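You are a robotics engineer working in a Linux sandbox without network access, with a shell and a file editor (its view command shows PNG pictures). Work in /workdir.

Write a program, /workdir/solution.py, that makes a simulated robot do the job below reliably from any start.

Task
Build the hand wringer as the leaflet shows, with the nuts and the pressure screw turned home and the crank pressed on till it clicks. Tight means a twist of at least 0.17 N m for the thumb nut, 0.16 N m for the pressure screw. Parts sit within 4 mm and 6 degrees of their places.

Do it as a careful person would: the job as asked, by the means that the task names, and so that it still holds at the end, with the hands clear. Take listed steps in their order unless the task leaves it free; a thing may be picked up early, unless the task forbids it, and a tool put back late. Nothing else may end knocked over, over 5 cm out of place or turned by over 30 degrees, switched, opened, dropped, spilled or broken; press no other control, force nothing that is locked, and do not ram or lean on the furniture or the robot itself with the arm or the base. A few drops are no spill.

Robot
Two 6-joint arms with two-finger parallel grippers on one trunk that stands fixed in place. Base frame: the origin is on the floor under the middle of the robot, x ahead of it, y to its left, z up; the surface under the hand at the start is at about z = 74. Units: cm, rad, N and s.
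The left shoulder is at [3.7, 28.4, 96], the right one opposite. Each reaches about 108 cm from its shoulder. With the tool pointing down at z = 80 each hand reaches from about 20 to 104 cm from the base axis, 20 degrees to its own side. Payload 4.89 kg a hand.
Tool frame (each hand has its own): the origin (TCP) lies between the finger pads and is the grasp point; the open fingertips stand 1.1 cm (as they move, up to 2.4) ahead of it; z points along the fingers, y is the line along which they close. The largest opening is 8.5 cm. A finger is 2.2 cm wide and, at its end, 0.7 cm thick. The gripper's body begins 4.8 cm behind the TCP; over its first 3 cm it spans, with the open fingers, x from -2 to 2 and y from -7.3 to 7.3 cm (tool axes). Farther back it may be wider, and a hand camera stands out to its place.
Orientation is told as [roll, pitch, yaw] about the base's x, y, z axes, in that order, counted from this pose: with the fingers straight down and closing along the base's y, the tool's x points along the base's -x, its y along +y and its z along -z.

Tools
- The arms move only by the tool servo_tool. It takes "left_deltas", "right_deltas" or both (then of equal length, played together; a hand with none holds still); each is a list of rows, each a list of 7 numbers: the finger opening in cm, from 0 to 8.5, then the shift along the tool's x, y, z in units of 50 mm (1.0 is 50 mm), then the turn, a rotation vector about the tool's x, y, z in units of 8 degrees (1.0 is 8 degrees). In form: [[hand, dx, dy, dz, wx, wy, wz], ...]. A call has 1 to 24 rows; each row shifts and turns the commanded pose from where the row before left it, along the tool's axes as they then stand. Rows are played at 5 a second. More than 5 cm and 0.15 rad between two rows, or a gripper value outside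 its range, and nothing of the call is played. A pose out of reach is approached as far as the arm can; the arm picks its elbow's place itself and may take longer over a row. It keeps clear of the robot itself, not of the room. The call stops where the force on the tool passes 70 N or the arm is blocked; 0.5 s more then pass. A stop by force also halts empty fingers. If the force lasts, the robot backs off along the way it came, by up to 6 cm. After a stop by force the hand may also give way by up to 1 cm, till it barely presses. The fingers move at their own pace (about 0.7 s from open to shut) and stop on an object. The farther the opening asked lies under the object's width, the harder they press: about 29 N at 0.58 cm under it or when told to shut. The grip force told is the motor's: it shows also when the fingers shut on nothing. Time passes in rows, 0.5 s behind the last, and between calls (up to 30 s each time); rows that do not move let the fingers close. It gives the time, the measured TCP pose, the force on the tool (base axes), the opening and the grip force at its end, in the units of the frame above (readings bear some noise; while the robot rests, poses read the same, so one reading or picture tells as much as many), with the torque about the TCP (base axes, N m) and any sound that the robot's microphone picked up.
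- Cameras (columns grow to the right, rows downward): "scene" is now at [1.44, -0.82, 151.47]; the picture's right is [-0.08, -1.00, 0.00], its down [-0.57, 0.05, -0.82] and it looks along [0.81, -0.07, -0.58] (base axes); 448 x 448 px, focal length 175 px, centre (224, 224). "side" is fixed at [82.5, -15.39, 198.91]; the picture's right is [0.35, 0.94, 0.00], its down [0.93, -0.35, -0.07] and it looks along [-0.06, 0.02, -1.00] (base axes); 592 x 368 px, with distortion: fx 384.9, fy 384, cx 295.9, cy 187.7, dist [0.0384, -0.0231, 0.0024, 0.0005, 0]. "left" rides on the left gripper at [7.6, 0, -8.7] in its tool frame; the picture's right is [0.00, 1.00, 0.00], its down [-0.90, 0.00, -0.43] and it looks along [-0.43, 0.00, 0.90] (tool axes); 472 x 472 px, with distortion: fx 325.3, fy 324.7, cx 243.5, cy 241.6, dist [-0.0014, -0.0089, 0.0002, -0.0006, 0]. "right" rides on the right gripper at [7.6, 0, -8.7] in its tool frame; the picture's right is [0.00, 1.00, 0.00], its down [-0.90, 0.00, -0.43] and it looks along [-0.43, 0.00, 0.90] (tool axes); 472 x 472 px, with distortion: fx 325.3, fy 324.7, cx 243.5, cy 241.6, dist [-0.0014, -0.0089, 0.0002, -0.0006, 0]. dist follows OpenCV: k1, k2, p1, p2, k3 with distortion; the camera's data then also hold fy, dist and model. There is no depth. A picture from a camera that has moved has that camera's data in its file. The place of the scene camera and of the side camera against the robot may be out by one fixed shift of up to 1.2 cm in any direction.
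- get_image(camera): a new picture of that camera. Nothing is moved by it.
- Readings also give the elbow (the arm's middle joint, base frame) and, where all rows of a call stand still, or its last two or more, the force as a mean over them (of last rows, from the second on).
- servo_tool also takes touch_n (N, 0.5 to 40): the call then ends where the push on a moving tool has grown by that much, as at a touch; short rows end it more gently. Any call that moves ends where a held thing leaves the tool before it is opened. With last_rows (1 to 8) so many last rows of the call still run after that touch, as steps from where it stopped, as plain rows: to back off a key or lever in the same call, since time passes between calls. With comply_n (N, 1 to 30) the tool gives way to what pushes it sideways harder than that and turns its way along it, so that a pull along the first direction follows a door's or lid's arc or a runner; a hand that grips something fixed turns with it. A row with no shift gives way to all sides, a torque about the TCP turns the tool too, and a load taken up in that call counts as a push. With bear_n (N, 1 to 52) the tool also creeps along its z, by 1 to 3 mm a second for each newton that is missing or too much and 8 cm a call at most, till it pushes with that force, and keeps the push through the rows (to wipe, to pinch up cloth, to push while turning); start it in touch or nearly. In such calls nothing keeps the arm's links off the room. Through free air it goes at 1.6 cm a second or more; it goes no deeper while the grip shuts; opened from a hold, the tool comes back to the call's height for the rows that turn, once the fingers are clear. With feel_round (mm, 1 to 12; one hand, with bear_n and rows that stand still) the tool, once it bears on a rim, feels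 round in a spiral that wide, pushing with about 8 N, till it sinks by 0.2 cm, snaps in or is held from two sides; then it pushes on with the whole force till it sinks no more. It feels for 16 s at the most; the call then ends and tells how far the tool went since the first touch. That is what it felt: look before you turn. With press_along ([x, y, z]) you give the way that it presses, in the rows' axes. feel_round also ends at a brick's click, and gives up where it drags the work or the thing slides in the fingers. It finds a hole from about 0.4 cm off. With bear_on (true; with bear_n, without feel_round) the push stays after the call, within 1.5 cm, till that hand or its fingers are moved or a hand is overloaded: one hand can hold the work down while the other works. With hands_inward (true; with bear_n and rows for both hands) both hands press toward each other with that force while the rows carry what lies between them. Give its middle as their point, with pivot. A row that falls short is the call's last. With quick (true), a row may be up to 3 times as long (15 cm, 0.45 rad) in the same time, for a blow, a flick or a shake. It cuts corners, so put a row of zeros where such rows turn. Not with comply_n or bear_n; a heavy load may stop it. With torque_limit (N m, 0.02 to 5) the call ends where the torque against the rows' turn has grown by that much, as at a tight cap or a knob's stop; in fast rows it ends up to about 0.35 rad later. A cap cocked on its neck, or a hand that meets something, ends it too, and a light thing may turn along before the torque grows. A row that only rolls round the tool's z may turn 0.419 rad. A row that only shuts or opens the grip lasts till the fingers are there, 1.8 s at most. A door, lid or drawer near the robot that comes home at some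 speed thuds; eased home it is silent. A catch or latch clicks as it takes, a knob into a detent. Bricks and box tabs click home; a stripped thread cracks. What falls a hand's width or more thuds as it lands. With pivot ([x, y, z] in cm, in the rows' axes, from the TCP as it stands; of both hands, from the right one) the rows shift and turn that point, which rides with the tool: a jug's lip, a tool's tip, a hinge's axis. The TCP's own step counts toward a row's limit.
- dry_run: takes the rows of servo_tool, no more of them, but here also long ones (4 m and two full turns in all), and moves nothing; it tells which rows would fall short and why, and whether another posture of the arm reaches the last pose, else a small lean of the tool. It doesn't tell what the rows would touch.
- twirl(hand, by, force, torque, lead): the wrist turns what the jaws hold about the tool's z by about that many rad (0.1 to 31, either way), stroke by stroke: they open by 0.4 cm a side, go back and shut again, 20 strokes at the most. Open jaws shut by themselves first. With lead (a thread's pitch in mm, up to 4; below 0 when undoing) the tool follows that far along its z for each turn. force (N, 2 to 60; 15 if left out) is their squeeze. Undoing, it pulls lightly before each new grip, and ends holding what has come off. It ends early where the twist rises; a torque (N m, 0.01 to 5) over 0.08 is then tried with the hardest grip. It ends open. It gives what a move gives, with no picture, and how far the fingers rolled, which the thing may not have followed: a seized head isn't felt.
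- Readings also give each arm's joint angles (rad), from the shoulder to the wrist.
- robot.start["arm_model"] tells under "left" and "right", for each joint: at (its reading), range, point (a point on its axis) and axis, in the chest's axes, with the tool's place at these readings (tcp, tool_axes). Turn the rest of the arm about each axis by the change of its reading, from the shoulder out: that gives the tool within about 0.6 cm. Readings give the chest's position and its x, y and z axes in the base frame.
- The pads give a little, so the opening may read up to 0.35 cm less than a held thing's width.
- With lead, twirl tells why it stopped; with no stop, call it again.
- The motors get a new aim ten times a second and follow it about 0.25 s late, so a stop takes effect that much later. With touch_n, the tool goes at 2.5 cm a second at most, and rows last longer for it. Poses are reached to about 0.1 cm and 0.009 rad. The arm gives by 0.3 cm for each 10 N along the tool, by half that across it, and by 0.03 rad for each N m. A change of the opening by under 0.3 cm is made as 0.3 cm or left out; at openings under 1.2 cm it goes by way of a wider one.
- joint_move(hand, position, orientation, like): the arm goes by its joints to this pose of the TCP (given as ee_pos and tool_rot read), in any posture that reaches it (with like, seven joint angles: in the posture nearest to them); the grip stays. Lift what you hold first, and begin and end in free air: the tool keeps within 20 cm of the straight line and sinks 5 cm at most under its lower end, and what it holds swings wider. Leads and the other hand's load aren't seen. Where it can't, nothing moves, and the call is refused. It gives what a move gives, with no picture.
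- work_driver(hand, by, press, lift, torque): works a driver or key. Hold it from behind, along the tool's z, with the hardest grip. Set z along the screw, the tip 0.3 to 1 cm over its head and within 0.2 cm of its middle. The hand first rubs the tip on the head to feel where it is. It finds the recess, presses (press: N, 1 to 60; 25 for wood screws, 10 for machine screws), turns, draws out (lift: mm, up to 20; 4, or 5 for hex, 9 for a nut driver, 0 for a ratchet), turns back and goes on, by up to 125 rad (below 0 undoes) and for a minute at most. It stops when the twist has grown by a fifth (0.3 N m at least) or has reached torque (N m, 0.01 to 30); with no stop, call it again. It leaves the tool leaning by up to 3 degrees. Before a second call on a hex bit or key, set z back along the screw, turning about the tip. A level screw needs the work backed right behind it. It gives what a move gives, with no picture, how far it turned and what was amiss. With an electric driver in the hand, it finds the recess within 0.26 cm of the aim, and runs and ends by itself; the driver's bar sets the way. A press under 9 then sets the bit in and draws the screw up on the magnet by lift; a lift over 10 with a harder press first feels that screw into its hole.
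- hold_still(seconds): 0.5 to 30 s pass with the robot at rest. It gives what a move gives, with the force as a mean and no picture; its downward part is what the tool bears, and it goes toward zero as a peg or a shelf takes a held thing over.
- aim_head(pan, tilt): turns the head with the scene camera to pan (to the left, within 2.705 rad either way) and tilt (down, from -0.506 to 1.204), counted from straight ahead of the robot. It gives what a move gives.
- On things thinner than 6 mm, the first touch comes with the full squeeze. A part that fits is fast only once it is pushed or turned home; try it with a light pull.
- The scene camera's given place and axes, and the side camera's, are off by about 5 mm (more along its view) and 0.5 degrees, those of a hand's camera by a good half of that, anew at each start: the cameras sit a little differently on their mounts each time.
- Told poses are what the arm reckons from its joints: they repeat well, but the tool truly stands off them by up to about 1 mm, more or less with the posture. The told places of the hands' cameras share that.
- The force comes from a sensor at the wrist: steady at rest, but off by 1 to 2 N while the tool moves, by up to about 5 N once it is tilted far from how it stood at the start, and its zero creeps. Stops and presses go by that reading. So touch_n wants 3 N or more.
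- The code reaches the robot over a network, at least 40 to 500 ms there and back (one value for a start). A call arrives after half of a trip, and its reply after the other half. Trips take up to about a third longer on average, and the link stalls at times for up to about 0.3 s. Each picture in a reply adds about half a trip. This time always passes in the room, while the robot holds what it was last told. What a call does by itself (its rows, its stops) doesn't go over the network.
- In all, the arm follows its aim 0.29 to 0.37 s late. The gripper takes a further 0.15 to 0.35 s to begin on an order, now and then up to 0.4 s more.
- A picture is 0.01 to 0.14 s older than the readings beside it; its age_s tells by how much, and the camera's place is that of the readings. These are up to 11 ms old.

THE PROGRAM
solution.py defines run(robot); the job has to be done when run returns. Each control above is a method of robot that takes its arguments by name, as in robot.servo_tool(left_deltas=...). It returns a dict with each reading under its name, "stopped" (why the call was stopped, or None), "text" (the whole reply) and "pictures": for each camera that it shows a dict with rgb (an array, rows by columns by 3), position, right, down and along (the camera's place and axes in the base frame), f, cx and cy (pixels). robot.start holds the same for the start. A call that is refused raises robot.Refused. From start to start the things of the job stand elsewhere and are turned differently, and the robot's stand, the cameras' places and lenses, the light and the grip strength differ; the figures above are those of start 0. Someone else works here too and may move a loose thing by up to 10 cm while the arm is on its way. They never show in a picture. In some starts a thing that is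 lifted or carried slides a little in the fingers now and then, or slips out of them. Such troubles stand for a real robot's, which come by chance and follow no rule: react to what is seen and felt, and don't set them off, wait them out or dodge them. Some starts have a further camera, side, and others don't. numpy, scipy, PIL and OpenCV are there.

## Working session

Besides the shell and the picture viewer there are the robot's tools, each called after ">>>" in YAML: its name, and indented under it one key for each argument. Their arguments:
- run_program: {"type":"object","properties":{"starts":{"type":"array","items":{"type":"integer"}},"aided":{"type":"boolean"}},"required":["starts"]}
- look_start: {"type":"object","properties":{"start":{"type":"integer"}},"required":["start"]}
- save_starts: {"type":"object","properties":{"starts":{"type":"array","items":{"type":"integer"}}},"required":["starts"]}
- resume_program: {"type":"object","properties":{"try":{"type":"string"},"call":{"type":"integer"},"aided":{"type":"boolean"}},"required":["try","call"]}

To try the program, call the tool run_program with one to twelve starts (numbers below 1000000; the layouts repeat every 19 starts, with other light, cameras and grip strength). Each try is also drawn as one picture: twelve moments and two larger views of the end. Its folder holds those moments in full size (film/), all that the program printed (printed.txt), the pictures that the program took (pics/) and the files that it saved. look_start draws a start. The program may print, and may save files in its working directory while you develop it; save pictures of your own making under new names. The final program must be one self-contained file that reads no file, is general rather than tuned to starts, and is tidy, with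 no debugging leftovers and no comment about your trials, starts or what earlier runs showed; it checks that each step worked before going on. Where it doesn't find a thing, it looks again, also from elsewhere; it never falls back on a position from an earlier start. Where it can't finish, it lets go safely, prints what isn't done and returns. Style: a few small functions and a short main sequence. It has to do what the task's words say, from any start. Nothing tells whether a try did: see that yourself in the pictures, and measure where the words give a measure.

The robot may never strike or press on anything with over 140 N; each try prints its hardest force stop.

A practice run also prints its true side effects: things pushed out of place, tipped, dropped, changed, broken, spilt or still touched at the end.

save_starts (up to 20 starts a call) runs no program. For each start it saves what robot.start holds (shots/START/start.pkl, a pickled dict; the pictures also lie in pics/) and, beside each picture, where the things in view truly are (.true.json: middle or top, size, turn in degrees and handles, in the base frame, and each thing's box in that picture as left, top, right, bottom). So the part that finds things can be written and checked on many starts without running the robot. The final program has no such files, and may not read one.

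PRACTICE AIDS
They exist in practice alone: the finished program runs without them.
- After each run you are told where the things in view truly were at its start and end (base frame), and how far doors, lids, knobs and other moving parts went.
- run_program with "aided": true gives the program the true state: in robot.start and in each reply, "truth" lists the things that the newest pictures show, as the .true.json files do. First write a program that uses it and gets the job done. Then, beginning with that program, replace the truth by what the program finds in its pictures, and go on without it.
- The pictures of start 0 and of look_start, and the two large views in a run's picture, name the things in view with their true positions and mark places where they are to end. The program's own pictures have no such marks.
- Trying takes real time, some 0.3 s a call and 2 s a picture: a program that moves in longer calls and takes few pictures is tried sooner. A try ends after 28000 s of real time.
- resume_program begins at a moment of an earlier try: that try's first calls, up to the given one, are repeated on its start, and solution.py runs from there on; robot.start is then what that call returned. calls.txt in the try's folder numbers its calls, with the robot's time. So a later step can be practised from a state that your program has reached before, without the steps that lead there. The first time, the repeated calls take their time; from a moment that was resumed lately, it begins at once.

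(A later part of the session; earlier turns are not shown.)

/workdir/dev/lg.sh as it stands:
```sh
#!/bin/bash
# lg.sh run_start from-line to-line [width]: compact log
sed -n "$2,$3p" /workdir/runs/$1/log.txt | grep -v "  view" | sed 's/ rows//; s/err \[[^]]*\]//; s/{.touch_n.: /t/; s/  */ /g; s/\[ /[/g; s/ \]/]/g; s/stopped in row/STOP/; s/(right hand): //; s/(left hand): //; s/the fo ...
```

View /workdir/dev/tmp/o.png

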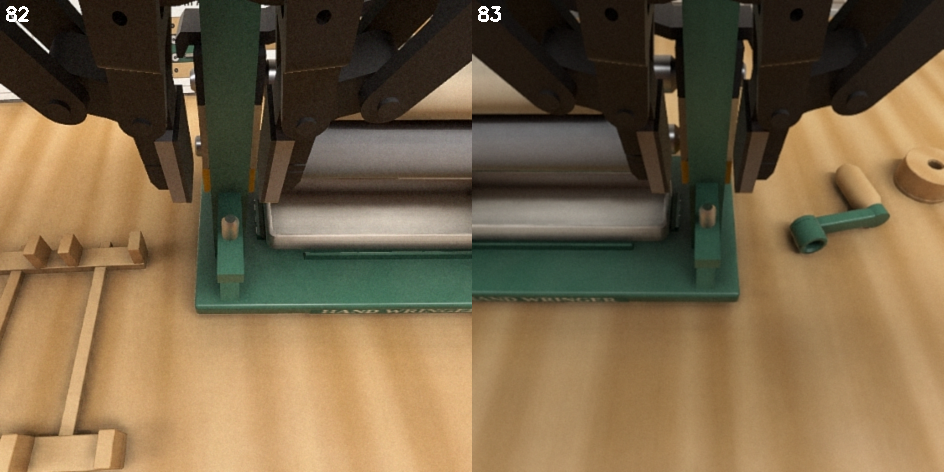

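```bash
cd /workdir; dev/lg.sh 026_start1 102 132 200; echo; dev/lg.sh 026_start6 100 175 200
```

```text
===== 3 drip pan cpu 36
carry drip pan right 0 [0. 0. 1.65] [68.6 2.49 78.45] [179.9 0. -88.3]
 189.2 l 19 at [42.23 58.09 109.97] F [-0.5 -0.1 0.1] T [0.02 -0.06 0.] open 8.52/8.50 grip 0 
 193.3 r 16 at [48.91 -28.93 86.1] F [0.5 0.1 0.] T [0. 0.06 0.02] open 8.52/8.50 grip 0 
sight drip pan [-0.22 -0.056 0.007 -0. 0.001 -0.002] 0.84 221 [48.74 -28.88 73.81] [0. -0. -174.3]
 196.6 r 4 at [48.75 -28.82 79.59] F [0.6 -0.1 0.3] T [0.01 0.09 0.01] open 6.92/6.95 grip 0 
 198.7 r 6 t6} at [48.73 -28.87 77.41] F [0.6 0.3 1.5] T [0.01 0. 0.] open 6.95/6.95 grip 0 STOP 6 touch{'stopped in row 6 (right hand)': "the force on the tool changed by as much as was asked; the co
 199.9 r 2 at [48.69 -28.84 81.41] F [0.4 -0.2 -0.1] T [0.04 0.05 0.01] open 6.92/6.95 grip 0 
TROUBLE the fingers touched something on the way to the drip pan 199.9
 202.8 r 10 at [42.85 -16.51 106.78] F [0.9 -0.9 1.] T [0.14 0.08 -0.03] open 8.52/8.50 grip 0 
 206.8 r 7 at [62.61 -16.35 106.68] F [0.5 -0.7 1.6] T [0.14 0. -0.01] open 8.52/8.50 grip 0 
 210.9 r 8 at [62.9 -39.94 106.63] F [0.7 -0.7 1.4] T [0.09 0.01 0.01] open 8.52/8.50 grip 0 
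 214.9 r 7 at [43.17 -39.9 106.66] F [0.4 -0.3 1.6] T [0.05 -0.04 0.04] open 8.52/8.50 grip 0 
found feed board 0.71 [56.84 -36.93 73.97] [0. -0. -0.6]
found drip pan 0.56 [54.82 -27.09 73.91] [0. -0. -174.]
found crank 0.54 [64.74 -16.09 75.08] [-90. -0. 18.8]
found bronze bearing 0.46 [43.46 -19.14 73.97] [0. -0. -105.4]
found pressure screw 0.44 [50.98 -16.78 74.88] [90. -0. 39.8]
carry drip pan right 0 [-2. 0. 1.65] [68.54 4.48 78.46] [1.799e+02 1.000e-01 -8.830e+01]
 225.7 r 14 at [56.84 -26.82 86.3] F [0.2 -0.2 0.4] T [0.04 0.03 0.03] open 8.52/8.50 grip 0 
sight drip pan [0.037 0.19 -0.067 -0. 0.001 -0.003] 0.85 235 [54.86 -26.9 73.85] [0.000e+00 -1.000e-01 -1.742e+02]
 229.0 r 4 at [56.86 -26.7 79.7] F [0.3 0. 0.3] T [0.01 0.04 0.04] open 6.92/6.95 grip 0 
 231.1 r 6 t6} at [56.93 -26.69 76.71] F [0.4 -0.1 0.5] T [0.02 0.06 0.02] open 6.92/6.95 grip 0 
 233.0 r 3 at [56.92 -26.7 76.71] F [-0.1 0.2 0.9] T [0. -0.02 0.04] open 5.59/4.55 grip 32 
 234.6 r 4 at [56.89 -26.69 80.71] F [0.2 -0.2 -0.8] T [0.05 0.03 0.] open 5.59/4.55 grip 31 

=== saved 3 time 193.8
===== 3 drip pan cpu 34
carry drip pan right 0 [0. 0. 1.65] [77.88 -23.97 78.49] [-179.8 -0. 178.]
 198.2 r 13 at [52.05 -47.66 86.25] F [0.8 -0.5 0.] T [0.08 0.13 0.01] open 8.47/8.50 grip 0 
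sight drip pan [-0.029 0.149 -0.122 -0. 0.002 0.001] 0.85 227 [52.02 -47.44 73.92] [0.00e+00 -1.00e-01 -1.77e+02]
 202.1 r 4 at [52.06 -47.41 79.81] F [0.2 0.1 0.7] T [-0.01 0.04 0.] open 7.00/6.95 grip 0 
 204.3 r 6 t6} at [52.09 -47.49 77.44] F [0.1 0.6 2.2] T [-0.03 0.06 -0.01] open 7.00/6.95 grip 0 STOP 6 touch{'stopped in row 6 (right hand)': "the force on the tool changed by as much as was asked; 
 205.8 r 2 at [52.08 -47.47 81.49] F [0. 0.1 -0.3] T [0.01 0.01 -0.01] open 7.00/6.95 grip 0 
TROUBLE the fingers touched something on the way to the drip pan 205.8
 208.9 r 10 at [43.97 -34.87 107.31] F [-1.3 -0.1 -0.4] T [-0.03 -0.15 0.03] open 8.47/8.50 grip 0 
 213.6 r 8 at [65.83 -34.92 107.26] F [-1.5 0.4 0.3] T [-0.06 -0.22 0.07] open 8.47/8.50 grip 0 
 218.2 r 8 at [66.29 -58.6 107.26] F [-1.2 1.1 -0.2] T [-0.18 -0.14 0.06] open 8.47/8.50 grip 0 
 222.8 r 8 at [43.76 -60.14 107.38] F [0.1 0.9 -0.2] T [-0.15 0.01 0.04] open 8.47/8.50 grip 0 
found drip pan 0.66 [58.51 -48.24 74.03] [-0. -0. -177.]
found feed board 0.66 [55.18 -55.29 74.09] [0. 0.1 0.9]
found crank 0.6 [63.91 -36.2 75.13] [-90. 0. 1.1]
found thumb nut 0.6 [42.14 -30.61 74.02] [-0. 0. -133.1]
found top bearing 0.56 [52.67 -35. 74.05] [-0. 0. -100.8]
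carry drip pan right 0 [0. 0. 1.65] [77.88 -23.97 78.49] [-179.8 0. 178.]
 233.3 r 15 at [58.52 -48.32 86.25] F [-0.1 -0.4 0.5] T [0.05 -0.03 -0.01] open 8.47/8.50 grip 0 
sight drip pan [0.077 0.09 -0.086 -0. 0.001 -0.001] 0.85 226 [58.59 -48.15 73.94] [-0.00e+00 -1.00e-01 -1.77e+02]
 237.3 r 4 at [58.57 -48.13 79.83] F [0.3 -0.3 0.4] T [0.04 0.04 0.] open 7.00/6.95 grip 0 
 239.5 r 6 t6} at [58.61 -48.17 76.81] F [0. 0. 0.1] T [0.01 0. 0.01] open 7.00/6.95 grip 0 
 241.8 r 3 at [58.6 -48.17 76.81] F [0.3 -0.3 0.1] T [0.05 0.03 0.01] open 5.61/4.55 grip 27 
 243.7 r 4 at [58.56 -48.12 80.82] F [0.4 -0.1 -1.1] T [0.03 0.06 -0.02] open 5.61/4.55 grip 27 
 250.4 r 24 at [61.54 -44.42 103.] F [-0.4 -0.1 -0.3] T [0.02 -0.06 0.] open 5.61/4.55 grip 28 
 256.3 r 24 at [77.74 -23.94 101.82] F [0.1 0.1 -0.3] T [0. 0.03 -0.01] open 5.61/4.55 grip 28 
 260.4 r 17 at [77.76 -23.92 83.05] F [0.2 0.5 0.7] T [-0.07 0.02 0.] open 4.59/4.55 grip 0 STOP 17 the held thing left the tool; the commanded {'stopped in row 17 (right hand)': 'the held thing left 
TROUBLE the drip pan slipped out of the fingers 260.4
 264.9 r 17 at [69.44 -14.6 107.32] F [-0.4 0.2 0.3] T [-0.08 -0.09 -0.02] open 8.47/8.50 grip 0 
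 271.5 r 18 at [87.07 -15.72 107.35] F [2. 0.6 -0.1] T [-0.06 0.26 0.05] open 8.47/8.50 grip 0 
 276.2 r 8 at [86.92 -37.62 107.37] F [2.1 0.6 0.] T [-0.07 0.28 0.06] open 8.47/8.50 grip 0 
 280.8 r 8 at [65.14 -37.65 107.33] F [2.4 0.4 0.4] T [-0.06 0.33 0.07] open 8.47/8.50 grip 0 
found thumb nut 0.57 [71.74 -6.83 73.98] [-0. 0. -96.2]
found crank 0.43 [64.01 -36.12 75.09] [-90. 0. 1.4]
found drip pan 0.72 [77.96 -23.69 77.25] [-180. -0. 177.7]
TROUBLE no hand can get the drip pan to a better place 282.1
 315.3 r 8 at [66.79 -15.88 107.36] F [0.8 0.2 0.4] T [-0.07 0.1 0.01] open 8.47/8.50 grip 0 
 320.1 r 8 at [87.24 -15.46 107.38] F [1.5 0.5 0.6] T [-0.1 0.21 0.02] open 8.47/8.50 grip 0 
 324.8 r 8 at [87.16 -37.4 107.36] F [2.3 1.1 0.1] T [-0.14 0.33 0.05] open 8.47/8.50 grip 0 
 329.4 r 8 at [65.23 -37.44 107.28] F [2.9 0.5 0.4] T [-0.06 0.4 0.1] open 8.47/8.50 grip 0 
found thumb nut 0.59 [71.76 -6.82 74.] [-0. 0. -95.6]
found crank 0.48 [64.02 -36.12 75.09] [-90. 0. 1.1]
found drip pan 0.68 [77.8 -23.85 75.52] [0. 0. 177.7]
carry drip pan right 0 [0. 0. 1.65] [77.88 -23.97 78.49] [-179.8 0. 178.]
 343.9 r 24 at [77.84 -23.83 98.34] F [0.6 0. 0.9] T [0.02 0.08 0.] open 8.47/8.50 grip 0 
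 346.5 r 8 at [77.9 -23.87 87.87] F [0.5 -0.2 0.3] T [0.04 0.07 0.] open 8.47/8.50 grip 0 
sight drip pan [-0.038 0.005 0.037 -0. 0.002 0.] 0.81 228 [77.77 -23.85 75.56] [0.000e+00 -1.000e-01 1.777e+02]
 350.3 r 4 at [77.77 -23.81 81.35] F [0.5 0.2 0.7] T [-0.02 0.07 0.] open 7.00/6.95 grip 0 
 352.6 r 6 t6} at [77.78 -23.8 78.34] F [0.5 -0.1 0.2] T [0.02 0.07 -0.01] open 7.00/6.95 grip 0 
 354.8 r 3 at [77.77 -23.79 78.36] F [0. 0.2 0.9] T [-0.04 -0.03 -0.03] open 5.61/4.55 grip 28 
 356.7 r 4 at [77.76 -23.78 82.38] F [0.1 -0.5 -1.1] T [0.07 0.01 -0.03] open 5.61/4.55 grip 28 
 358.2 r 2 at [77.82 -23.92 82.82] F [0. 0.6 -0.8] T [-0.08 -0.02 -0.03] open 5.61/4.55 grip 27 
held drip pan ([-0.04, 0.05, -0.04, -0.0, -0.0, -0.0], np.float64(0.61)) ([-0.04, 0.05, -0.04, -0.0, -0.0, -0.0], np.float64(0.61)) 
sight frame [-0.08 0.158 -0.099 -0.001 -0. 0.004] 0.52 198 [77.81 -23.83 73.98] [0.3 0. 178.2]
 361.8 r 2 at [77.78 -23.79 81.33] F [0.7 -0.1 0.1] T [0.02 0.1 0.] open 5.61/4.55 grip 28 
 364.6 r 9 t4} at [77.87 -23.83 78.96] F [-0.3 0.2 -0.2] T [-0.03 -0.05 -0.01] open 5.61/4.55 grip 27 
 367.1 r 8 t4} at [77.86 -23.83 78.39] F [0. 0.1 1.5] T [0.05 0.06 0.01] open 5.61/4.55 grip 28 STOP 8 touch{'stopped in row 8 (right hand)': "the force on the tool changed by as much as was asked; th
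brought drip pan 0 0.1
 369.4 r 3 at [77.85 -23.82 78.39] F [0.5 0.3 0.5] T [-0.04 0.07 0.] open 6.39/6.41 grip 0 
```

```bash
cd /workdir; sed -i 's/s\/the force on the tool changed\[^{\]\*\/touch\//s\/the force on the tool changed[^{]*\/touch\/; s\/{.stopped in.*\/\/; s\/ T \\[[^]]*\\]\/\//' dev/lg.sh; cat dev/lg.sh | tail -1; dev/lg.sh 026_start6 397 440; echo; dev/lg.sh 026_start8 197 245
```

```text
sed -n "$2,$3p" /workdir/runs/$1/log.txt | grep -v "  view" | sed 's/ rows//; s/err \[[^]]*\]//; s/{.touch_n.: /t/; s/  */ /g; s/\[ /[/g; s/ \]/]/g; s/stopped in row/STOP/; s/(right hand): //; s/(left hand): //; s/the force on the tool changed[^{]*/touch/; s/{.stopped in.*//; s/ T \[[^]]*\]//' | cut -c1-${4:-170}
 679.4 r 24 at [42.76 -12.4 88.01] F [0.6 0.3 0.8] open 8.53/8.50 grip 0 
 681.0 r 3 at [42.79 -12.37 84.95] F [0.8 0.5 1.] open 8.53/8.50 grip 0 
sight middle bearing [0.04 0.167 0.023 0.001 -0. -0.001] 0.57 131 [42.81 -12.19 74.01] [0. 0. -6.8]
 685.1 r 2 at [42.77 -12.24 81.4] F [0.7 0.5 0.9] open 4.32/4.32 grip 0 
 687.4 r 6 t6} at [42.8 -12.21 78.4] F [0.3 0.2 0.5] open 4.32/4.32 grip 0 
 689.4 r 3 at [42.79 -12.22 78.39] F [0.5 0. 0.5] open 2.92/1.92 grip 28 
 691.1 r 4 at [42.76 -12.24 82.35] F [0.8 -0.1 0.] open 1.90/1.92 grip 0 STOP 4 the held thing left the tool; the commanded 
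TROUBLE the middle bearing slipped out of the fingers 691.1
 694.3 r 10 at [38.46 1.62 107.34] F [1.1 -0.8 -0.6] open 8.53/8.50 grip 0 
 698.4 r 5 at [52.32 1.63 107.2] F [0.7 -0.5 -0.2] open 8.53/8.50 grip 0 
 703.0 r 8 at [53.83 -19.99 107.39] F [0.2 0.1 0.3] open 8.53/8.50 grip 0 
 707.0 r 5 at [40.1 -19.97 107.3] F [0.3 0.1 0.5] open 8.53/8.50 grip 0 
found thumb nut 0.67 [40.82 -3.65 73.99] [-0. -0. -20.]
found thrust cup 0.55 [50.36 -17.25 74.] [0. -0. 155.4]
found top bearing 0.48 [58.76 -21.35 74.03] [0. -0. 74.]
found middle bearing 0.5 [44.81 -12.84 75.48] [-84.5 90. -90.9]
stopover middle bearing left (-0.6, 0) [44.81 -12.84 75.48] [-84.5 90. -90.9] -> [51. -24. 74.] [0. 0. 0.]
 719.3 r 16 at [42. -58. 109.98] F [1. 0.9 0.3] open 8.53/8.50 grip 0 
 725.2 l 24 at [46.73 -3. 87.57] F [-2. 0.3 0.] open 8.53/8.50 grip 0 
 727.3 l 5 at [47.45 -13.11 83.81] F [-1.9 -0.1 0.3] open 8.53/8.50 grip 0 
sight middle bearing [-0.018 0.223 0.014 -0. 0. -0.003] 0.57 161 [44.79 -12.62 75.49] [-118.5 90. -125.1]
 731.4 l 2 at [47.5 -12.95 80.15] F [-2. -0.6 0.9] open 5.64/5.60 grip 0 
 733.7 l 6 t6} at [47.53 -12.97 77.22] F [-1.7 -0.1 0.2] open 5.64/5.60 grip 0 
 736.0 l 3 at [47.53 -12.96 77.23] F [-1.7 0. 0.8] open 4.22/3.20 grip 25 
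 737.8 l 4 at [47.57 -12.97 81.22] F [-1.8 -0.3 -0.3] open 4.22/3.20 grip 25 
 743.6 l 23 at [49.3 -24.08 80.75] F [-0.1 -0.8 -1.6] open 4.22/3.20 grip 24 
held middle bearing ([0.06, 0.02, -0.02, 0.0, 0.0, 0.0], np.float64(0.6)) ([0.06, 0.02, -0.02, 0.0, 0.0, 0.0], np.float64(0.6)) 
 747.7 l 5 t5} at [49.23 -23.93 78.21] F [-0.1 -0.7 -1.6] open 4.22/3.20 grip 25 
 750.7 l 9 t4} at [49.29 -23.93 76.75] F [0.3 -0.7 0.] open 4.22/3.20 grip 25 STOP 9 touch
 752.8 l 3 at [49.29 -23.93 76.76] F [-0.1 -0.5 -0.8] open 5.03/5.02 grip 0 
 755.8 l 4 t10} at [49.27 -23.96 81.74] F [0.1 -1.3 -1.8] open 5.03/5.02 grip 0 
carry middle bearing right 0 [0. 0. 2.8] [89.03 -24.21 97.03] [-180. -0.2 -92.]
 761.8 l 24 at [43.06 46.21 106.03] F [-0.6 -0.8 -0.4] open 5.03/5.02 grip 0 
 763.9 l 5 at [41.98 57.92 110.08] F [-0.6 -0.7 -0.4] open 5.03/5.02 grip 0 
 768.4 r 17 at [50.96 -23.96 85.03] F [0.1 0. 1.] open 8.53/8.50 grip 0 
sight middle bearing [0.006 0.048 0.022 0. 0. -0.002] 0.57 131 [51.01 -23.95 74.02] [0. 0. -0.1]

 325.8 r 19 at [49.69 -4.38 83.16] F [1.1 -1.4 1.1] open 8.53/8.50 grip 0 
sight bronze bearing [0.033 0.105 0.035 0. -0.001 0.001] 0.59 125 [49.97 -4.09 74.] [0.1 0. -85.4]
 329.4 r 2 at [49.73 -4.16 80.02] F [1.3 -0.6 0.6] open 4.33/4.32 grip 0 
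 331.4 r 6 t6} at [49.73 -4.11 77.01] F [0.7 -0.7 1.1] open 4.33/4.32 grip 0 
 333.6 r 3 at [49.72 -4.11 77.01] F [0.5 -0.5 0.8] open 2.92/1.92 grip 36 
 335.2 r 4 at [49.7 -4.15 81.] F [1.1 -0.5 -0.5] open 2.92/1.92 grip 36 
 336.8 r 24 at [49.7 -4.13 91.51] F [0.7 -0.6 0.5] open 1.91/1.92 grip 0 STOP 4 the held thing left the tool; the commanded 
TROUBLE the bronze bearing slipped out of the fingers 336.8
 341.4 r 18 at [41.93 -57.95 110.07] F [1.2 0.5 -0.7] open 1.91/1.92 grip 0 
 345.6 l 17 at [41.42 4.02 106.64] F [-0.5 0. -0.7] open 8.48/8.50 grip 0 
 349.8 l 8 at [60.83 3.64 106.66] F [-1.4 -0.4 -0.4] open 8.48/8.50 grip 0 
 356.0 l 18 at [42.22 58.09 110.05] F [0.4 -0.1 -0.2] open 8.48/8.50 grip 0 
 360.1 r 16 at [62.75 -12.15 106.93] F [1. 0.3 0.6] open 8.53/8.50 grip 0 
 364.0 r 7 at [41.8 -12.13 107.03] F [1.5 1.5 0.5] open 8.53/8.50 grip 0 
found top roller 0.59 [57.69 9.5 76.67] [0. -0. 0.8]
found thumb nut 0.57 [60.72 -7.36 73.99] [-0. 0. 169.8]
found thumb nut 0.56 [47.64 -10.65 73.99] [0. -0. -0.2]
found middle bearing 0.55 [40.41 -10.11 74.03] [0. -0. -163.2]
found top bearing 0.5 [52.71 -12.56 74.] [-0. 0. 6.8]
found bronze bearing 0.5 [50.03 -3.18 73.99] [0. -0. -91.4]
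steel [-0.27, -0.63]
found drive roller 0.48 [57.63 2.41 76.69] [-0. 0. 0.9]
stopover bronze bearing right (0, 0) [50.03 -3.18 73.99] [0. -0. -91.4] -> [46.2 -17. 74.] [0. 0. 90.]
 374.4 r 17 at [49.97 -3.24 82.73] F [0.8 -0.6 1.] open 8.53/8.50 grip 0 
sight bronze bearing [-0.064 0.02 0.036 -0. -0. 0.002] 0.75 126 [49.97 -3.16 74.03] [0. -0. -91.3]
 377.3 r 2 at [50.02 -3.12 79.39] F [1.2 -0.4 0.4] open 5.65/5.60 grip 0 
 379.4 r 6 t6} at [50.01 -3.14 76.41] F [1.5 -0.1 0.1] open 5.65/5.60 grip 0 
 381.2 r 3 at [50.01 -3.14 76.43] F [1.4 -0.4 0.1] open 4.20/3.20 grip 34 
 382.9 r 4 at [49.96 -3.17 80.35] F [0.7 0. -1.1] open 4.20/3.20 grip 35 
 388.6 r 24 at [46.62 -15.3 84.35] F [0.8 0.1 -1.2] open 4.20/3.20 grip 34 
 391.1 r 8 at [46.16 -17.01 80.36] F [1. 0.3 0.1] open 4.20/3.20 grip 34 
held bronze bearing ([0.01, -0.04, -0.03, 0.0, -0.0, 0.0], np.float64(0.73)) ([0.01, -0.05, -0.03, 0.0, -0.0, 0.0], np.float64(0.73)) 
 394.8 r 5 t5} at [46.23 -16.96 77.86] F [0.9 -0.6 -0.6] open 4.20/3.20 grip 35 
 397.5 r 9 t4} at [46.23 -17.02 76.44] F [1.5 0.6 0.9] open 4.20/3.20 grip 35 STOP 9 touch
 399.4 r 3 at [46.23 -17.02 76.45] F [1.1 -0.1 0.6] open 5.04/5.00 grip 0 
 402.2 r 4 t10} at [46.24 -17.01 81.39] F [0.4 -0.2 0.] open 5.04/5.00 grip 0 
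carry bronze bearing right 0 [0. 0. 1.2] [82.85 -21.55 95.42] [-179.9 -0. -86.9]
 405.8 r 13 at [46.28 -17.01 83.07] F [0.8 -0.1 0.] open 8.53/8.50 grip 0 
sight bronze bearing [0.081 0.052 0.009 -0. -0. -0.003] 0.6 119 [46.28 -16.95 74.01] [-0. 0. 89.8]
 409.4 r 2 at [46.21 -17. 79.86] F [0.8 -0.3 0.4] open 4.37/4.32 grip 0 
 411.5 r 6 t6} at [46.24 -16.99 76.85] F [0.8 -0.1 1.1] open 4.37/4.32 grip 0 
```

```bash
cd /workdir; dev/lg.sh 026_start8 698 724; echo; dev/lg.sh 026_start8 797 846;echo; dev/lg.sh 026_start8 914 930
```

```text
=== saved 18 time 1321.4
===== 18 thumb nut cpu 56
stopover thumb nut left (0, 0) [74.06 -9.49 73.99] [-0. -0. -58.3] -> [49.2 -20. 74.] [0. 0. 0.]
 1327.2 r 18 at [42.08 -58.05 110.14] F [1.9 0.3 0.2] open 3.63/3.63 grip 0 
 1332.9 l 24 at [73.87 -9.58 82.22] F [0. -0.4 -0.2] open 8.48/8.50 grip 0 
sight thumb nut [-0.003 0.143 -0.003 -0. 0. 0.] 0.47 40 [74.06 -9.34 73.99] [-0. -0. -58.3]
 1336.7 l 2 at [74.04 -9.36 79.77] F [0.2 -0.7 0.] open 3.89/3.84 grip 0 
 1338.8 l 6 t6} at [74.04 -9.37 76.79] F [0.3 -0.5 0.] open 3.89/3.84 grip 0 
 1340.8 l 3 at [74.05 -9.36 76.79] F [0.6 -0.2 0.2] open 2.48/1.44 grip 37 
 1342.5 l 4 at [74.04 -9.37 80.74] F [0.9 -0.5 -0.9] open 2.48/1.44 grip 37 
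 1345.5 l 24 at [68.87 -11.53 100.93] F [0.2 -0.3 -0.7] open 1.41/1.44 grip 0 STOP 10 the held thing left the tool; the commanded {'heard': 'thud', 'stopped in row 10 (le
TROUBLE the thumb nut slipped out of the fingers 1345.5
 1351.0 l 23 at [41.94 57.97 110.04] F [0.3 -0.5 -0.3] open 1.41/1.44 grip 0 
 1355.9 r 20 at [57.86 2.92 106.92] F [2. 1.5 1.2] open 8.53/8.50 grip 0 
 1361.6 r 15 at [77. 1.33 107.06] F [1.9 0.1 1.8] open 8.53/8.50 grip 0 
 1365.7 r 7 at [78.26 -19.55 106.87] F [2.5 0.3 1.6] open 8.53/8.50 grip 0 
 1369.8 r 8 at [56.25 -19.48 106.91] F [3.2 0.7 2.4] open 8.53/8.50 grip 0 
found thumb nut 0.6 [60.69 -7.46 73.98] [0. 0. 169.4]
found thumb nut 0.4 [86.03 -8.31 73.98] [-0. -0. 76.3]
stopover thumb nut left (-0.8, 0) [86.03 -8.31 73.98] [-0. -0. 76.3] -> [49.2 -19. 74.] [0. 0. 0.]
 1377.5 r 20 at [41.92 -57.96 109.97] F [1.5 0.2 0.7] open 8.53/8.50 grip 0 
 1383.3 l 24 at [84.9 -7.98 82.47] F [0.2 -1.2 1.5] open 8.53/8.50 grip 0 

=== saved 20 time 1814.2
===== 20 pressure screw cpu 61
stopover pressure screw right (0, 0) [74.32 -42.76 74.88] [90. 0. 166.6] -> [49.2 -27.02 74.88] [90. 0. 0.]
 1821.2 l 24 at [41.69 57.92 109.87] F [0.3 -0.7 0.5] open 3.63/3.63 grip 0 
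 1822.3 l 1 at [41.73 57.9 109.83] F [0.6 -0.5 0.1] open 3.63/3.63 grip 0 
 1826.8 r 18 at [74.71 -40.61 83.57] F [1.4 0.1 1.1] open 8.53/8.50 grip 0 
sight pressure screw [0.054 0.051 0.004 -0. 0. 0.003] 0.3 108 [74.38 -42.71 74.88] [90. 0. 166.8]
 1830.5 r 3 at [74.89 -40.84 79.56] F [1.5 0. 0.9] open 2.31/2.30 grip 0 
 1832.7 r 6 t6} at [74.85 -40.83 76.6] F [1.4 -0.4 1.2] open 2.31/2.30 grip 0 
 1834.5 r 3 at [74.85 -40.84 76.6] F [1.6 -0.3 1.] open 0.97/0.00 grip 38 
 1836.2 r 4 at [74.91 -40.83 80.6] F [1.5 -0.4 -0.5] open 0.97/0.00 grip 38 
 1842.1 r 24 at [56.38 -32.42 96.68] F [2. -0.1 0.] open 0.97/0.00 grip 38 
 1846.8 r 19 at [49.14 -29.1 80.7] F [2.3 -0.2 1.] open 0.97/0.00 grip 38 
held pressure screw ([-0.02, -0.02, -0.03, 0.0, 0.0, -0.0], np.float64(0.41)) ([0.06, -0.02, -0.15, 0.0, 0.02, 0.0], np.float64(0.42)) 
 1850.5 r 5 t5} at [49.2 -28.88 78.04] F [1.8 -0.5 0.4] open 0.97/0.00 grip 37 
 1853.0 r 9 t4} at [49.19 -28.88 76.6] F [1.9 0.2 1.4] open 0.97/0.00 grip 38 STOP 9 touch
 1854.9 r 3 at [49.2 -28.88 76.6] F [2.2 0.4 1.1] open 1.81/1.77 grip 0 
 1857.8 r 4 t10} at [49.16 -28.92 81.66] F [2.2 -0.9 -0.3] open 1.81/1.77 grip 0 
carry pressure screw right 0.6 [0. 0. 3.] [69.76 -22.24 98.19] [-179.9 55.8 -176.8]
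 1860.9 r 10 at [49.14 -30.94 83.66] F [-0.1 -1.2 -0.2] open 8.53/8.50 grip 0 
sight pressure screw [-0.005 -0.058 0.004 -0. -0. 0.018] 0.38 109 [49.19 -27.08 74.88] [90. 0. 1.]
 1864.5 r 2 at [49.26 -31.03 79.78] F [0.2 -1.3 0.3] open 2.31/2.30 grip 0 
 1866.6 r 6 t6} at [49.27 -31.04 76.79] F [-0.3 -1.1 0.8] open 2.31/2.30 grip 0 
 1868.7 r 3 at [49.26 -31.03 76.79] F [-0.3 -1.3 1.1] open 1.76/0.00 grip 38 
 1870.6 r 3 at [49.27 -31.03 76.79] F [-0.4 -1. 0.8] open 2.48/2.46 grip 0 
 1871.8 r 2 at [49.24 -31. 81.76] F [0.2 -1.2 0.] open 2.48/2.46 grip 0 
TROUBLE the fingers missed the pressure screw 1871.8
 1874.8 r 10 at [41.61 -19.15 107.02] F [0.3 -0.1 -0.5] open 8.48/8.50 grip 0 
 1878.8 r 7 at [61.85 -19.08 106.92] F [-0.1 -1. -0.5] open 8.48/8.50 grip 0 
 1882.9 r 8 at [60.1 -41.5 107.05] F [0.5 -0.8 0.3] open 8.48/8.50 grip 0 
 1887.2 r 8 at [38.24 -41. 106.95] F [0.7 -1.3 0.7] open 8.48/8.50 grip 0 
found crank 0.56 [62.04 -36.39 75.14] [-90. 0. 11.8]
found pressure screw 0.49 [49.42 -27.21 74.87] [90. 0. 0.8]
carry pressure screw right 0.6 [0. 0. 3.] [69.75 -22.24 98.19] [-179.9 55.8 -176.8]
 1896.5 r 16 at [49.51 -31.18 83.62] F [-0.6 -0.8 1.4] open 8.48/8.50 grip 0 
sight pressure screw [-0.119 0.069 0.002 -0. 0. 0.021] 0.39 109 [49.3 -27.14 74.88] [90. 0. 2.]
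 1900.1 r 2 at [49.41 -31.04 79.79] F [-0.2 -0.7 0.4] open 2.31/2.30 grip 0 
 1902.2 r 6 t6} at [49.43 -31.07 76.79] F [0.2 -1.1 0.9] open 2.31/2.30 grip 0 
 1904.1 r 3 at [49.43 -31.07 76.8] F [0.2 -1.3 0.7] open 1.76/0.00 grip 38 
 1905.9 r 3 at [49.43 -31.07 76.8] F [0.2 -1.1 0.9] open 2.39/2.46 grip 0 
 1907.2 r 2 at [49.4 -31.08 81.77] F [0.2 -1.1 0.] open 2.39/2.46 grip 0 
TROUBLE the fingers missed the pressure screw 1907.2

found crank 0.55 [62.04 -36.37 75.14] [-90. 0. 11.8]
found pressure screw 0.51 [49.48 -27.47 74.88] [90. -0. -0.6]
carry pressure screw right 0.6 [0. 0. 3.] [69.76 -22.24 98.19] [-179.9 55.8 -176.8]
 2038.6 r 16 at [49.33 -31.48 83.58] F [-0.2 -1.7 0.6] open 8.53/8.50 grip 0 
sight pressure screw [-0.016 0.033 0.001 -0. -0. -0.014] 0.41 110 [49.46 -27.43 74.88] [90. -0. -1.5]
 2042.2 r 2 at [49.33 -31.29 79.8] F [-0.2 -1.6 0.9] open 2.31/2.30 grip 0 
 2044.3 r 6 t6} at [49.36 -31.31 76.81] F [0.3 -0.9 1.3] open 2.31/2.30 grip 0 
 2046.4 r 3 at [49.35 -31.31 76.84] F [0.4 -0.9 1.3] open 1.01/0.00 grip 38 
 2048.1 r 4 at [49.32 -31.32 80.86] F [0.2 -1.3 0.1] open 0.48/0.00 grip 2 {'heard': 'thud'}
TROUBLE the pressure screw slipped out of the fingers 2048.1
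```

```bash
cd /workdir; grep -n "===== 20" runs/026_start1/log.txt; sed -n '/===== 20/,/===== 21/p' runs/026_start1/log.txt | grep -v "  view" | sed 's/ rows//; s/err \[[^]]*\]//; s/  */ /g; s/\[ /[/g; s/ \]/]/g; s/stopped in row/STOP/; s/(right hand): //; s/(left hand): //; s/the force on the tool changed[^{]*/touch/; s/{.stopped in.*//' | cut -c1-190
```

```text
764:===== 20 pressure screw cpu 57
===== 20 pressure screw cpu 57
carry pressure screw right 0.6 [0. 0. 3.] [67.04 1.48 98.27] [-180. 55.5 -148.4]
 1699.2 l 22 at [42.08 58. 110.06] F [-0.4 -0.4 -0.5] T [0.06 -0.04 -0.02] open 3.64/3.64 grip 0 
 1703.7 r 18 at [53.47 -19.77 83.59] F [-0.7 -0.9 2.4] T [-0.05 -0.27 -0.02] open 8.52/8.50 grip 0 
sight pressure screw [-0.089 0.31 0.002 -0. -0. -0.039] 0.46 108 [50.89 -16.47 74.89] [90. -0. 37.6]
 1707.3 r 2 at [53.33 -19.6 79.71] F [-0.7 -0.8 2.1] T [-0.03 -0.23 -0.01] open 2.31/2.30 grip 0 
 1709.3 r 6 {'touch_n': 6} at [53.33 -19.6 76.76] F [-0.7 -0.6 2.] T [-0.05 -0.23 -0.01] open 2.31/2.30 grip 0 
 1711.6 r 3 at [53.34 -19.6 76.81] F [-0.4 0. 3.] T [-0.07 -0.22 0.] open 1.00/0.00 grip 32 
 1713.4 r 4 at [53.32 -19.61 80.75] F [-0.5 -1. 1.] T [0.03 -0.18 -0.04] open 1.00/0.00 grip 32 
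 1719.3 r 24 at [65.54 -0.88 101.92] F [-1.7 1.3 -1.8] T [-0.03 -0.28 -0.22] open 1.00/0.00 grip 33 
 1720.7 r 3 at [67.07 1.41 101.9] F [-2.4 1.3 -2.1] T [-0.02 -0.35 -0.27] open 1.00/0.00 grip 32 
held pressure screw ([0.1, 0.03, 0.06, -0.0, 0.0, -0.0], np.float64(0.33)) ([-0.39, 0.03, -0.22, -0.01, -0.04, 0.0], np.float64(0.47)) SLID
sight frame [-0.05 0.014 0.013 0. 0. -0.001] 0.67 84 [68.55 2.46 74.14] [-0.1 -0. -88.5]
 1723.8 r 2 at [66.9 1.44 99.95] F [-2.1 0.9 -1.7] T [-0.01 -0.28 -0.2] open 1.00/0.00 grip 32 
 1725.7 r 5 {'touch_n': 4} at [66.94 1.46 98.52] F [-1.9 1. -1.7] T [0. -0.26 -0.18] open 1.00/0.00 grip 32 
 1728.2 r 8 {'touch_n': 4} at [66.97 1.45 97.64] F [-1.8 1. -1.5] T [-0.03 -0.23 -0.2] open 1.00/0.00 grip 32 
brought pressure screw 0 -0.29
 1730.0 r 3 at [67. 1.51 97.63] F [-2. 1.1 -1.4] T [-0.02 -0.29 -0.22] open 1.84/1.80 grip 0 
 1732.4 r 3 {'touch_n': 10} at [64.27 -0.17 99.95] F [-1.6 1.3 -1.8] T [0.01 -0.28 -0.24] open 1.84/1.80 grip 0 
 1735.7 r 12 at [68.62 2.52 103.78] F [0.3 -0.1 0.1] T [0.03 0.02 0.01] open 6.56/6.60 grip 0 
sight frame [0.008 -0.173 -0.193 -0.002 -0.001 0.001] 0.52 321 [68.58 2.28 73.94] [-0.1 -0.2 -88.4]
sight pressure screw [-0.115 -0.024 0.207 0.024 -0.014 0.187] 0.33 117 [68.49 2.38 94.2] [-1.3 -0.5 132.3]
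 1738.9 r 2 at [68.63 2.52 103.79] F [0.3 0. 0.3] T [0.03 0.02 0.] open 6.56/6.60 grip 0 
 1741.1 r 7 {'touch_n': 6} at [68.65 2.42 100.66] F [0.3 -0.3 0.6] T [0.09 0.02 0.01] open 6.56/6.60 grip 0 
 1743.0 r 3 at [68.64 2.44 100.7] F [-0.1 0.8 1.4] T [0.08 0.07 0.] open 5.20/4.00 grip 32 
 1746.9 r 13 {'torque_limit': 0.1} at [68.6 2.36 100.6] F [-0.1 -3.5 2.9] T [0.08 0.01 0.05] open 5.20/4.00 grip 32 
 1749.2 r 3 at [68.6 2.35 100.61] F [0.2 -0.2 0.4] T [0.05 0.01 0.01] open 6.48/6.50 grip 0 
 1751.7 r 8 at [68.62 2.4 100.51] F [0.4 -0.1 -0.3] T [0.05 0.04 -0.01] open 6.48/6.50 grip 0 
 1752.7 r 1 {'touch_n': 6} at [68.61 2.4 100.51] F [0.4 0.2 0.] T [0. 0.04 0.] open 6.48/6.50 grip 0 
 1754.8 r 3 at [68.6 2.39 100.5] F [-0.3 -0.1 0.] T [0.02 0.05 0.] open 5.20/4.00 grip 32 
 1762.2 r 24 {'torque_limit': 0.1} at [68.58 2.4 100.31] F [-4.2 -2.1 0.4] T [0.37 -0.03 0.05] open 5.20/4.00 grip 31 
 1763.2 r 1 {'torque_limit': 0.1} at [68.58 2.4 100.3] F [-5.6 -2.4 0.5] T [0.39 -0.36 0.04] open 5.20/4.00 grip 32 
 1765.5 r 3 at [68.57 2.4 100.3] F [0.5 0. 0.6] T [0.03 0.05 0.01] open 6.48/6.50 grip 0 
 1767.9 r 8 at [68.63 2.43 100.29] F [0.6 -0.1 0.] T [0.06 0.07 0.] open 6.48/6.50 grip 0 
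 1769.0 r 1 {'touch_n': 6} at [68.63 2.43 100.3] F [0.5 0. 0.1] T [0.04 0.05 -0.01] open 6.48/6.50 grip 0 
 1770.9 r 3 at [68.6 2.4 100.32] F [-1.4 -1.6 0.8] T [0.02 0.09 0.] open 5.20/4.00 grip 32 
 1778.9 r 24 {'torque_limit': 0.1} at [68.57 2.42 100.13] F [-3.3 -1.1 1.8] T [0.03 0.03 0.04] open 5.20/4.00 grip 31 
 1780.0 r 1 {'torque_limit': 0.1} at [68.57 2.42 100.12] F [-3.4 -1. 2.] T [0.04 0.01 0.03] open 5.20/4.00 grip 31 
 1782.3 r 3 at [68.57 2.42 100.12] F [0.3 -0.1 0.3] T [0.05 0.01 0.] open 6.48/6.50 grip 0 
 1784.8 r 8 at [68.65 2.43 99.99] F [0.1 -0.1 0.1] T [0.04 -0.02 -0.02] open 6.48/6.50 grip 0 
 1785.8 r 1 {'touch_n': 6} at [68.65 2.43 100.] F [0.2 -0.3 -0.1] T [0.06 0. 0.] open 6.48/6.50 grip 0 
 1787.7 r 3 at [68.6 2.38 100.02] F [-1.7 -2. 0.8] T [0.01 0.12 -0.01] open 5.20/4.00 grip 32 
 1795.8 r 24 {'torque_limit': 0.1} at [68.55 2.44 99.83] F [-3.6 -1.4 0.] T [0.35 -0.04 0.03] open 5.20/4.00 grip 32 
 1796.9 r 1 {'torque_limit': 0.1} at [68.55 2.45 99.82] F [-3.4 -1.6 0.1] T [0.31 -0.01 0.04] open 5.20/4.00 grip 32 
 1799.2 r 3 at [68.55 2.44 99.82] F [0.6 -0.5 0.1] T [0.1 0.06 0.] open 6.48/6.50 grip 0 
 1801.7 r 8 at [68.63 2.44 99.81] F [0.4 -0.1 0.5] T [0.05 0.04 0.] open 6.48/6.50 grip 0 
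 1802.7 r 1 {'touch_n': 6} at [68.63 2.43 99.82] F [0.5 0.1 0.4] T [0.02 0.06 0.01] open 6.48/6.50 grip 0 
 1804.7 r 3 at [68.58 2.39 99.83] F [-1.8 -1.5 0.5] T [-0.01 0.09 0.] open 5.20/4.00 grip 32 
 1812.0 r 24 {'torque_limit': 0.1} at [68.56 2.4 99.64] F [-3.3 -1.3 2.5] T [0.07 0.03 0.04] open 5.20/4.00 grip 32 
 1813.1 r 1 {'torque_limit': 0.1} at [68.56 2.4 99.63] F [-3.4 -1.3 2.4] T [0.03 0.03 0.04] open 5.20/4.00 grip 32 
 1815.4 r 3 at [68.56 2.4 99.63] F [0.2 0.1 0.3] T [0.01 0. 0.01] open 6.48/6.50 grip 0 
 1817.8 r 8 at [68.62 2.44 99.52] F [0.2 0.1 0.2] T [0.03 0.02 0.01] open 6.48/6.50 grip 0 
 1818.9 r 1 {'touch_n': 6} at [68.62 2.44 99.53] F [0.3 0. 0.1] T [0.03 0.03 0.] open 6.48/6.50 grip 0 
 1821.0 r 3 at [68.6 2.42 99.55] F [-1. -1.1 0.8] T [0. 0.04 -0.01] open 5.20/4.00 grip 32 
 1829.0 r 24 {'torque_limit': 0.1} at [68.58 2.41 99.36] F [-5.1 -1.8 1.5] T [0.05 -0.2 0.05] open 5.20/4.00 grip 31 
 1830.1 r 1 {'torque_limit': 0.1} at [68.58 2.42 99.35] F [-4.2 -1.9 1.5] T [0.26 0.06 0.04] open 5.20/4.00 grip 32 
 1832.4 r 3 at [68.57 2.41 99.35] F [0.5 -0.1 0.] T [0.04 0.07 0.] open 6.48/6.50 grip 0 
 1834.9 r 8 at [68.67 2.42 99.27] F [0.5 -0.1 0.2] T [0.04 0.07 0.] open 6.48/6.50 grip 0 
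 1835.9 r 1 {'touch_n': 6} at [68.66 2.43 99.26] F [0.3 0.1 0.] T [0.02 0.05 0.] open 6.48/6.50 grip 0 
 1837.7 r 3 at [68.6 2.41 99.3] F [-1.9 -2. 1.] T [0.02 0.05 0.02] open 5.24/4.00 grip 32 
 1843.4 r 24 {'torque_limit': 0.1} at [68.58 2.36 99.22] F [-3.9 -1.2 0.3] T [0.06 0.01 0.04] open 5.24/4.00 grip 32 
 1849.0 r 24 {'torque_limit': 0.1} at [68.55 2.41 99.16] F [-4. -1.2 0.4] T [0.25 0.06 0.03] open 5.24/4.00 grip 32 
 1852.9 r 15 {'torque_limit': 0.1} at [68.55 2.43 99.11] F [-4.8 -2.3 0.3] T [0.35 -0.05 0.04] open 5.24/4.00 grip 32 
 1855.0 r 3 at [68.54 2.42 99.11] F [0.4 -0.5 0.] T [0.11 0.05 0.01] open 6.48/6.50 grip 0 
 1857.6 r 8 at [68.62 2.4 99.32] F [0.4 0. 0.] T [0.04 0.04 0.] open 6.48/6.50 grip 0 
 1858.7 r 1 {'touch_n': 6} at [68.62 2.4 99.32] F [0.4 0.1 0.] T [0.01 0.05 0.] open 6.48/6.50 grip 0 
 1860.7 r 3 at [68.6 2.39 99.34] F [-0.6 -0.9 1.] T [0.03 0.06 -0.01] open 5.24/4.00 grip 32 
 1866.8 r 24 {'torque_limit': 0.1} at [68.57 2.39 99.25] F [-3.2 -0.9 0.6] T [0.04 0.04 0.04] open 5.24/4.00 grip 32 
 1872.4 r 24 {'torque_limit': 0.1} at [68.56 2.41 99.19] F [-3.1 -0.9 0.4] T [0.06 0.01 0.04] open 5.24/4.00 grip 32 
 1876.3 r 15 {'torque_limit': 0.1} at [68.56 2.44 99.14] F [-3.2 -1.4 0.5] T [0.08 0. 0.04] open 5.24/4.00 grip 32 
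 1878.8 r 3 at [68.56 2.43 99.14] F [0.4 -0.2 0.4] T [0.05 0.05 0.01] open 6.48/6.50 grip 0 
 1881.3 r 8 at [68.63 2.47 99.28] F [0.2 -0.3 0.4] T [0.08 0.02 -0.01] open 6.53/6.50 grip 0 
 1882.3 r 1 {'touch_n': 6} at [68.64 2.46 99.27] F [0.3 -0.3 0.1] T [0.09 0.05 -0.02] open 6.53/6.50 grip 0 
 1884.2 r 3 at [68.6 2.42 99.3] F [-1.6 -1.8 0.8] T [0.03 0.1 -0.01] open 5.24/4.00 grip 32 
 1890.7 r 24 {'torque_limit': 0.1} at [68.58 2.4 99.25] F [-2.7 -0.2 0.5] T [0.01 0.24 0.05] open 5.24/4.00 grip 31 
 1892.2 r 24 {'torque_limit': 0.1} at [68.58 2.39 99.25] F [-0.8 -0.3 0.5] T [0.07 0.03 -0.15] open 5.24/4.00 grip 32 STOP 3 the torque grew by the amount asked; the com 
 1894.5 r 3 at [68.58 2.39 99.25] F [0.6 -0.3 2.9] T [0.03 0.08 0.14] open 5.24/4.00 grip 32 
 1896.0 r 3 at [68.58 2.39 99.24] F [0.6 -0.4 3.] T [0.06 0.09 0.18] open 5.24/4.00 grip 32 
 1897.4 r 3 at [68.58 2.39 99.24] F [0.7 -0.4 2.9] T [0.05 0.1 0.2] open 5.24/4.00 grip 32 
 1898.9 r 3 at [68.57 2.39 99.24] F [0.6 -0.4 2.7] T [0.05 0.09 0.22] open 5.24/4.00 grip 32 
 1900.4 r 3 at [68.57 2.39 99.24] F [0.4 -0.4 3.] T [0.05 0.05 0.23] open 5.24/4.00 grip 32 
 1901.8 r 3 at [68.57 2.39 99.24] F [0.5 -0.1 3.] T [0. 0.08 0.25] open 5.24/4.00 grip 32 
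 1903.7 r 3 at [68.58 2.39 99.12] F [0.3 -0.3 0.6] T [0.08 0.04 0.01] open 6.53/6.50 grip 0 
 1905.2 r 3 at [68.52 2.37 102.1] F [0.2 0.1 -0.1] T [0.01 0.03 -0.03] open 6.53/6.50 grip 0 
screw True [-0. -0. 18.36] [0. 0. -133.]
sight frame [0.055 -0.048 -0.101 -0.002 -0.002 0.] 0.5 338 [68.63 2.31 73.94] [0. -0.2 -88.4]
sight pressure screw [0.022 -0.037 0.119 -0.004 -0.001 0.02] 0.3 113 [68.63 2.36 92.54] [0.2 0.3 139.7]
TRUTH [('wringer frame', [68.6, 2.4, 84.9], -88.0, 0)]
=== saved 21 time 1906.4
===== 21 feed board cpu 59
```

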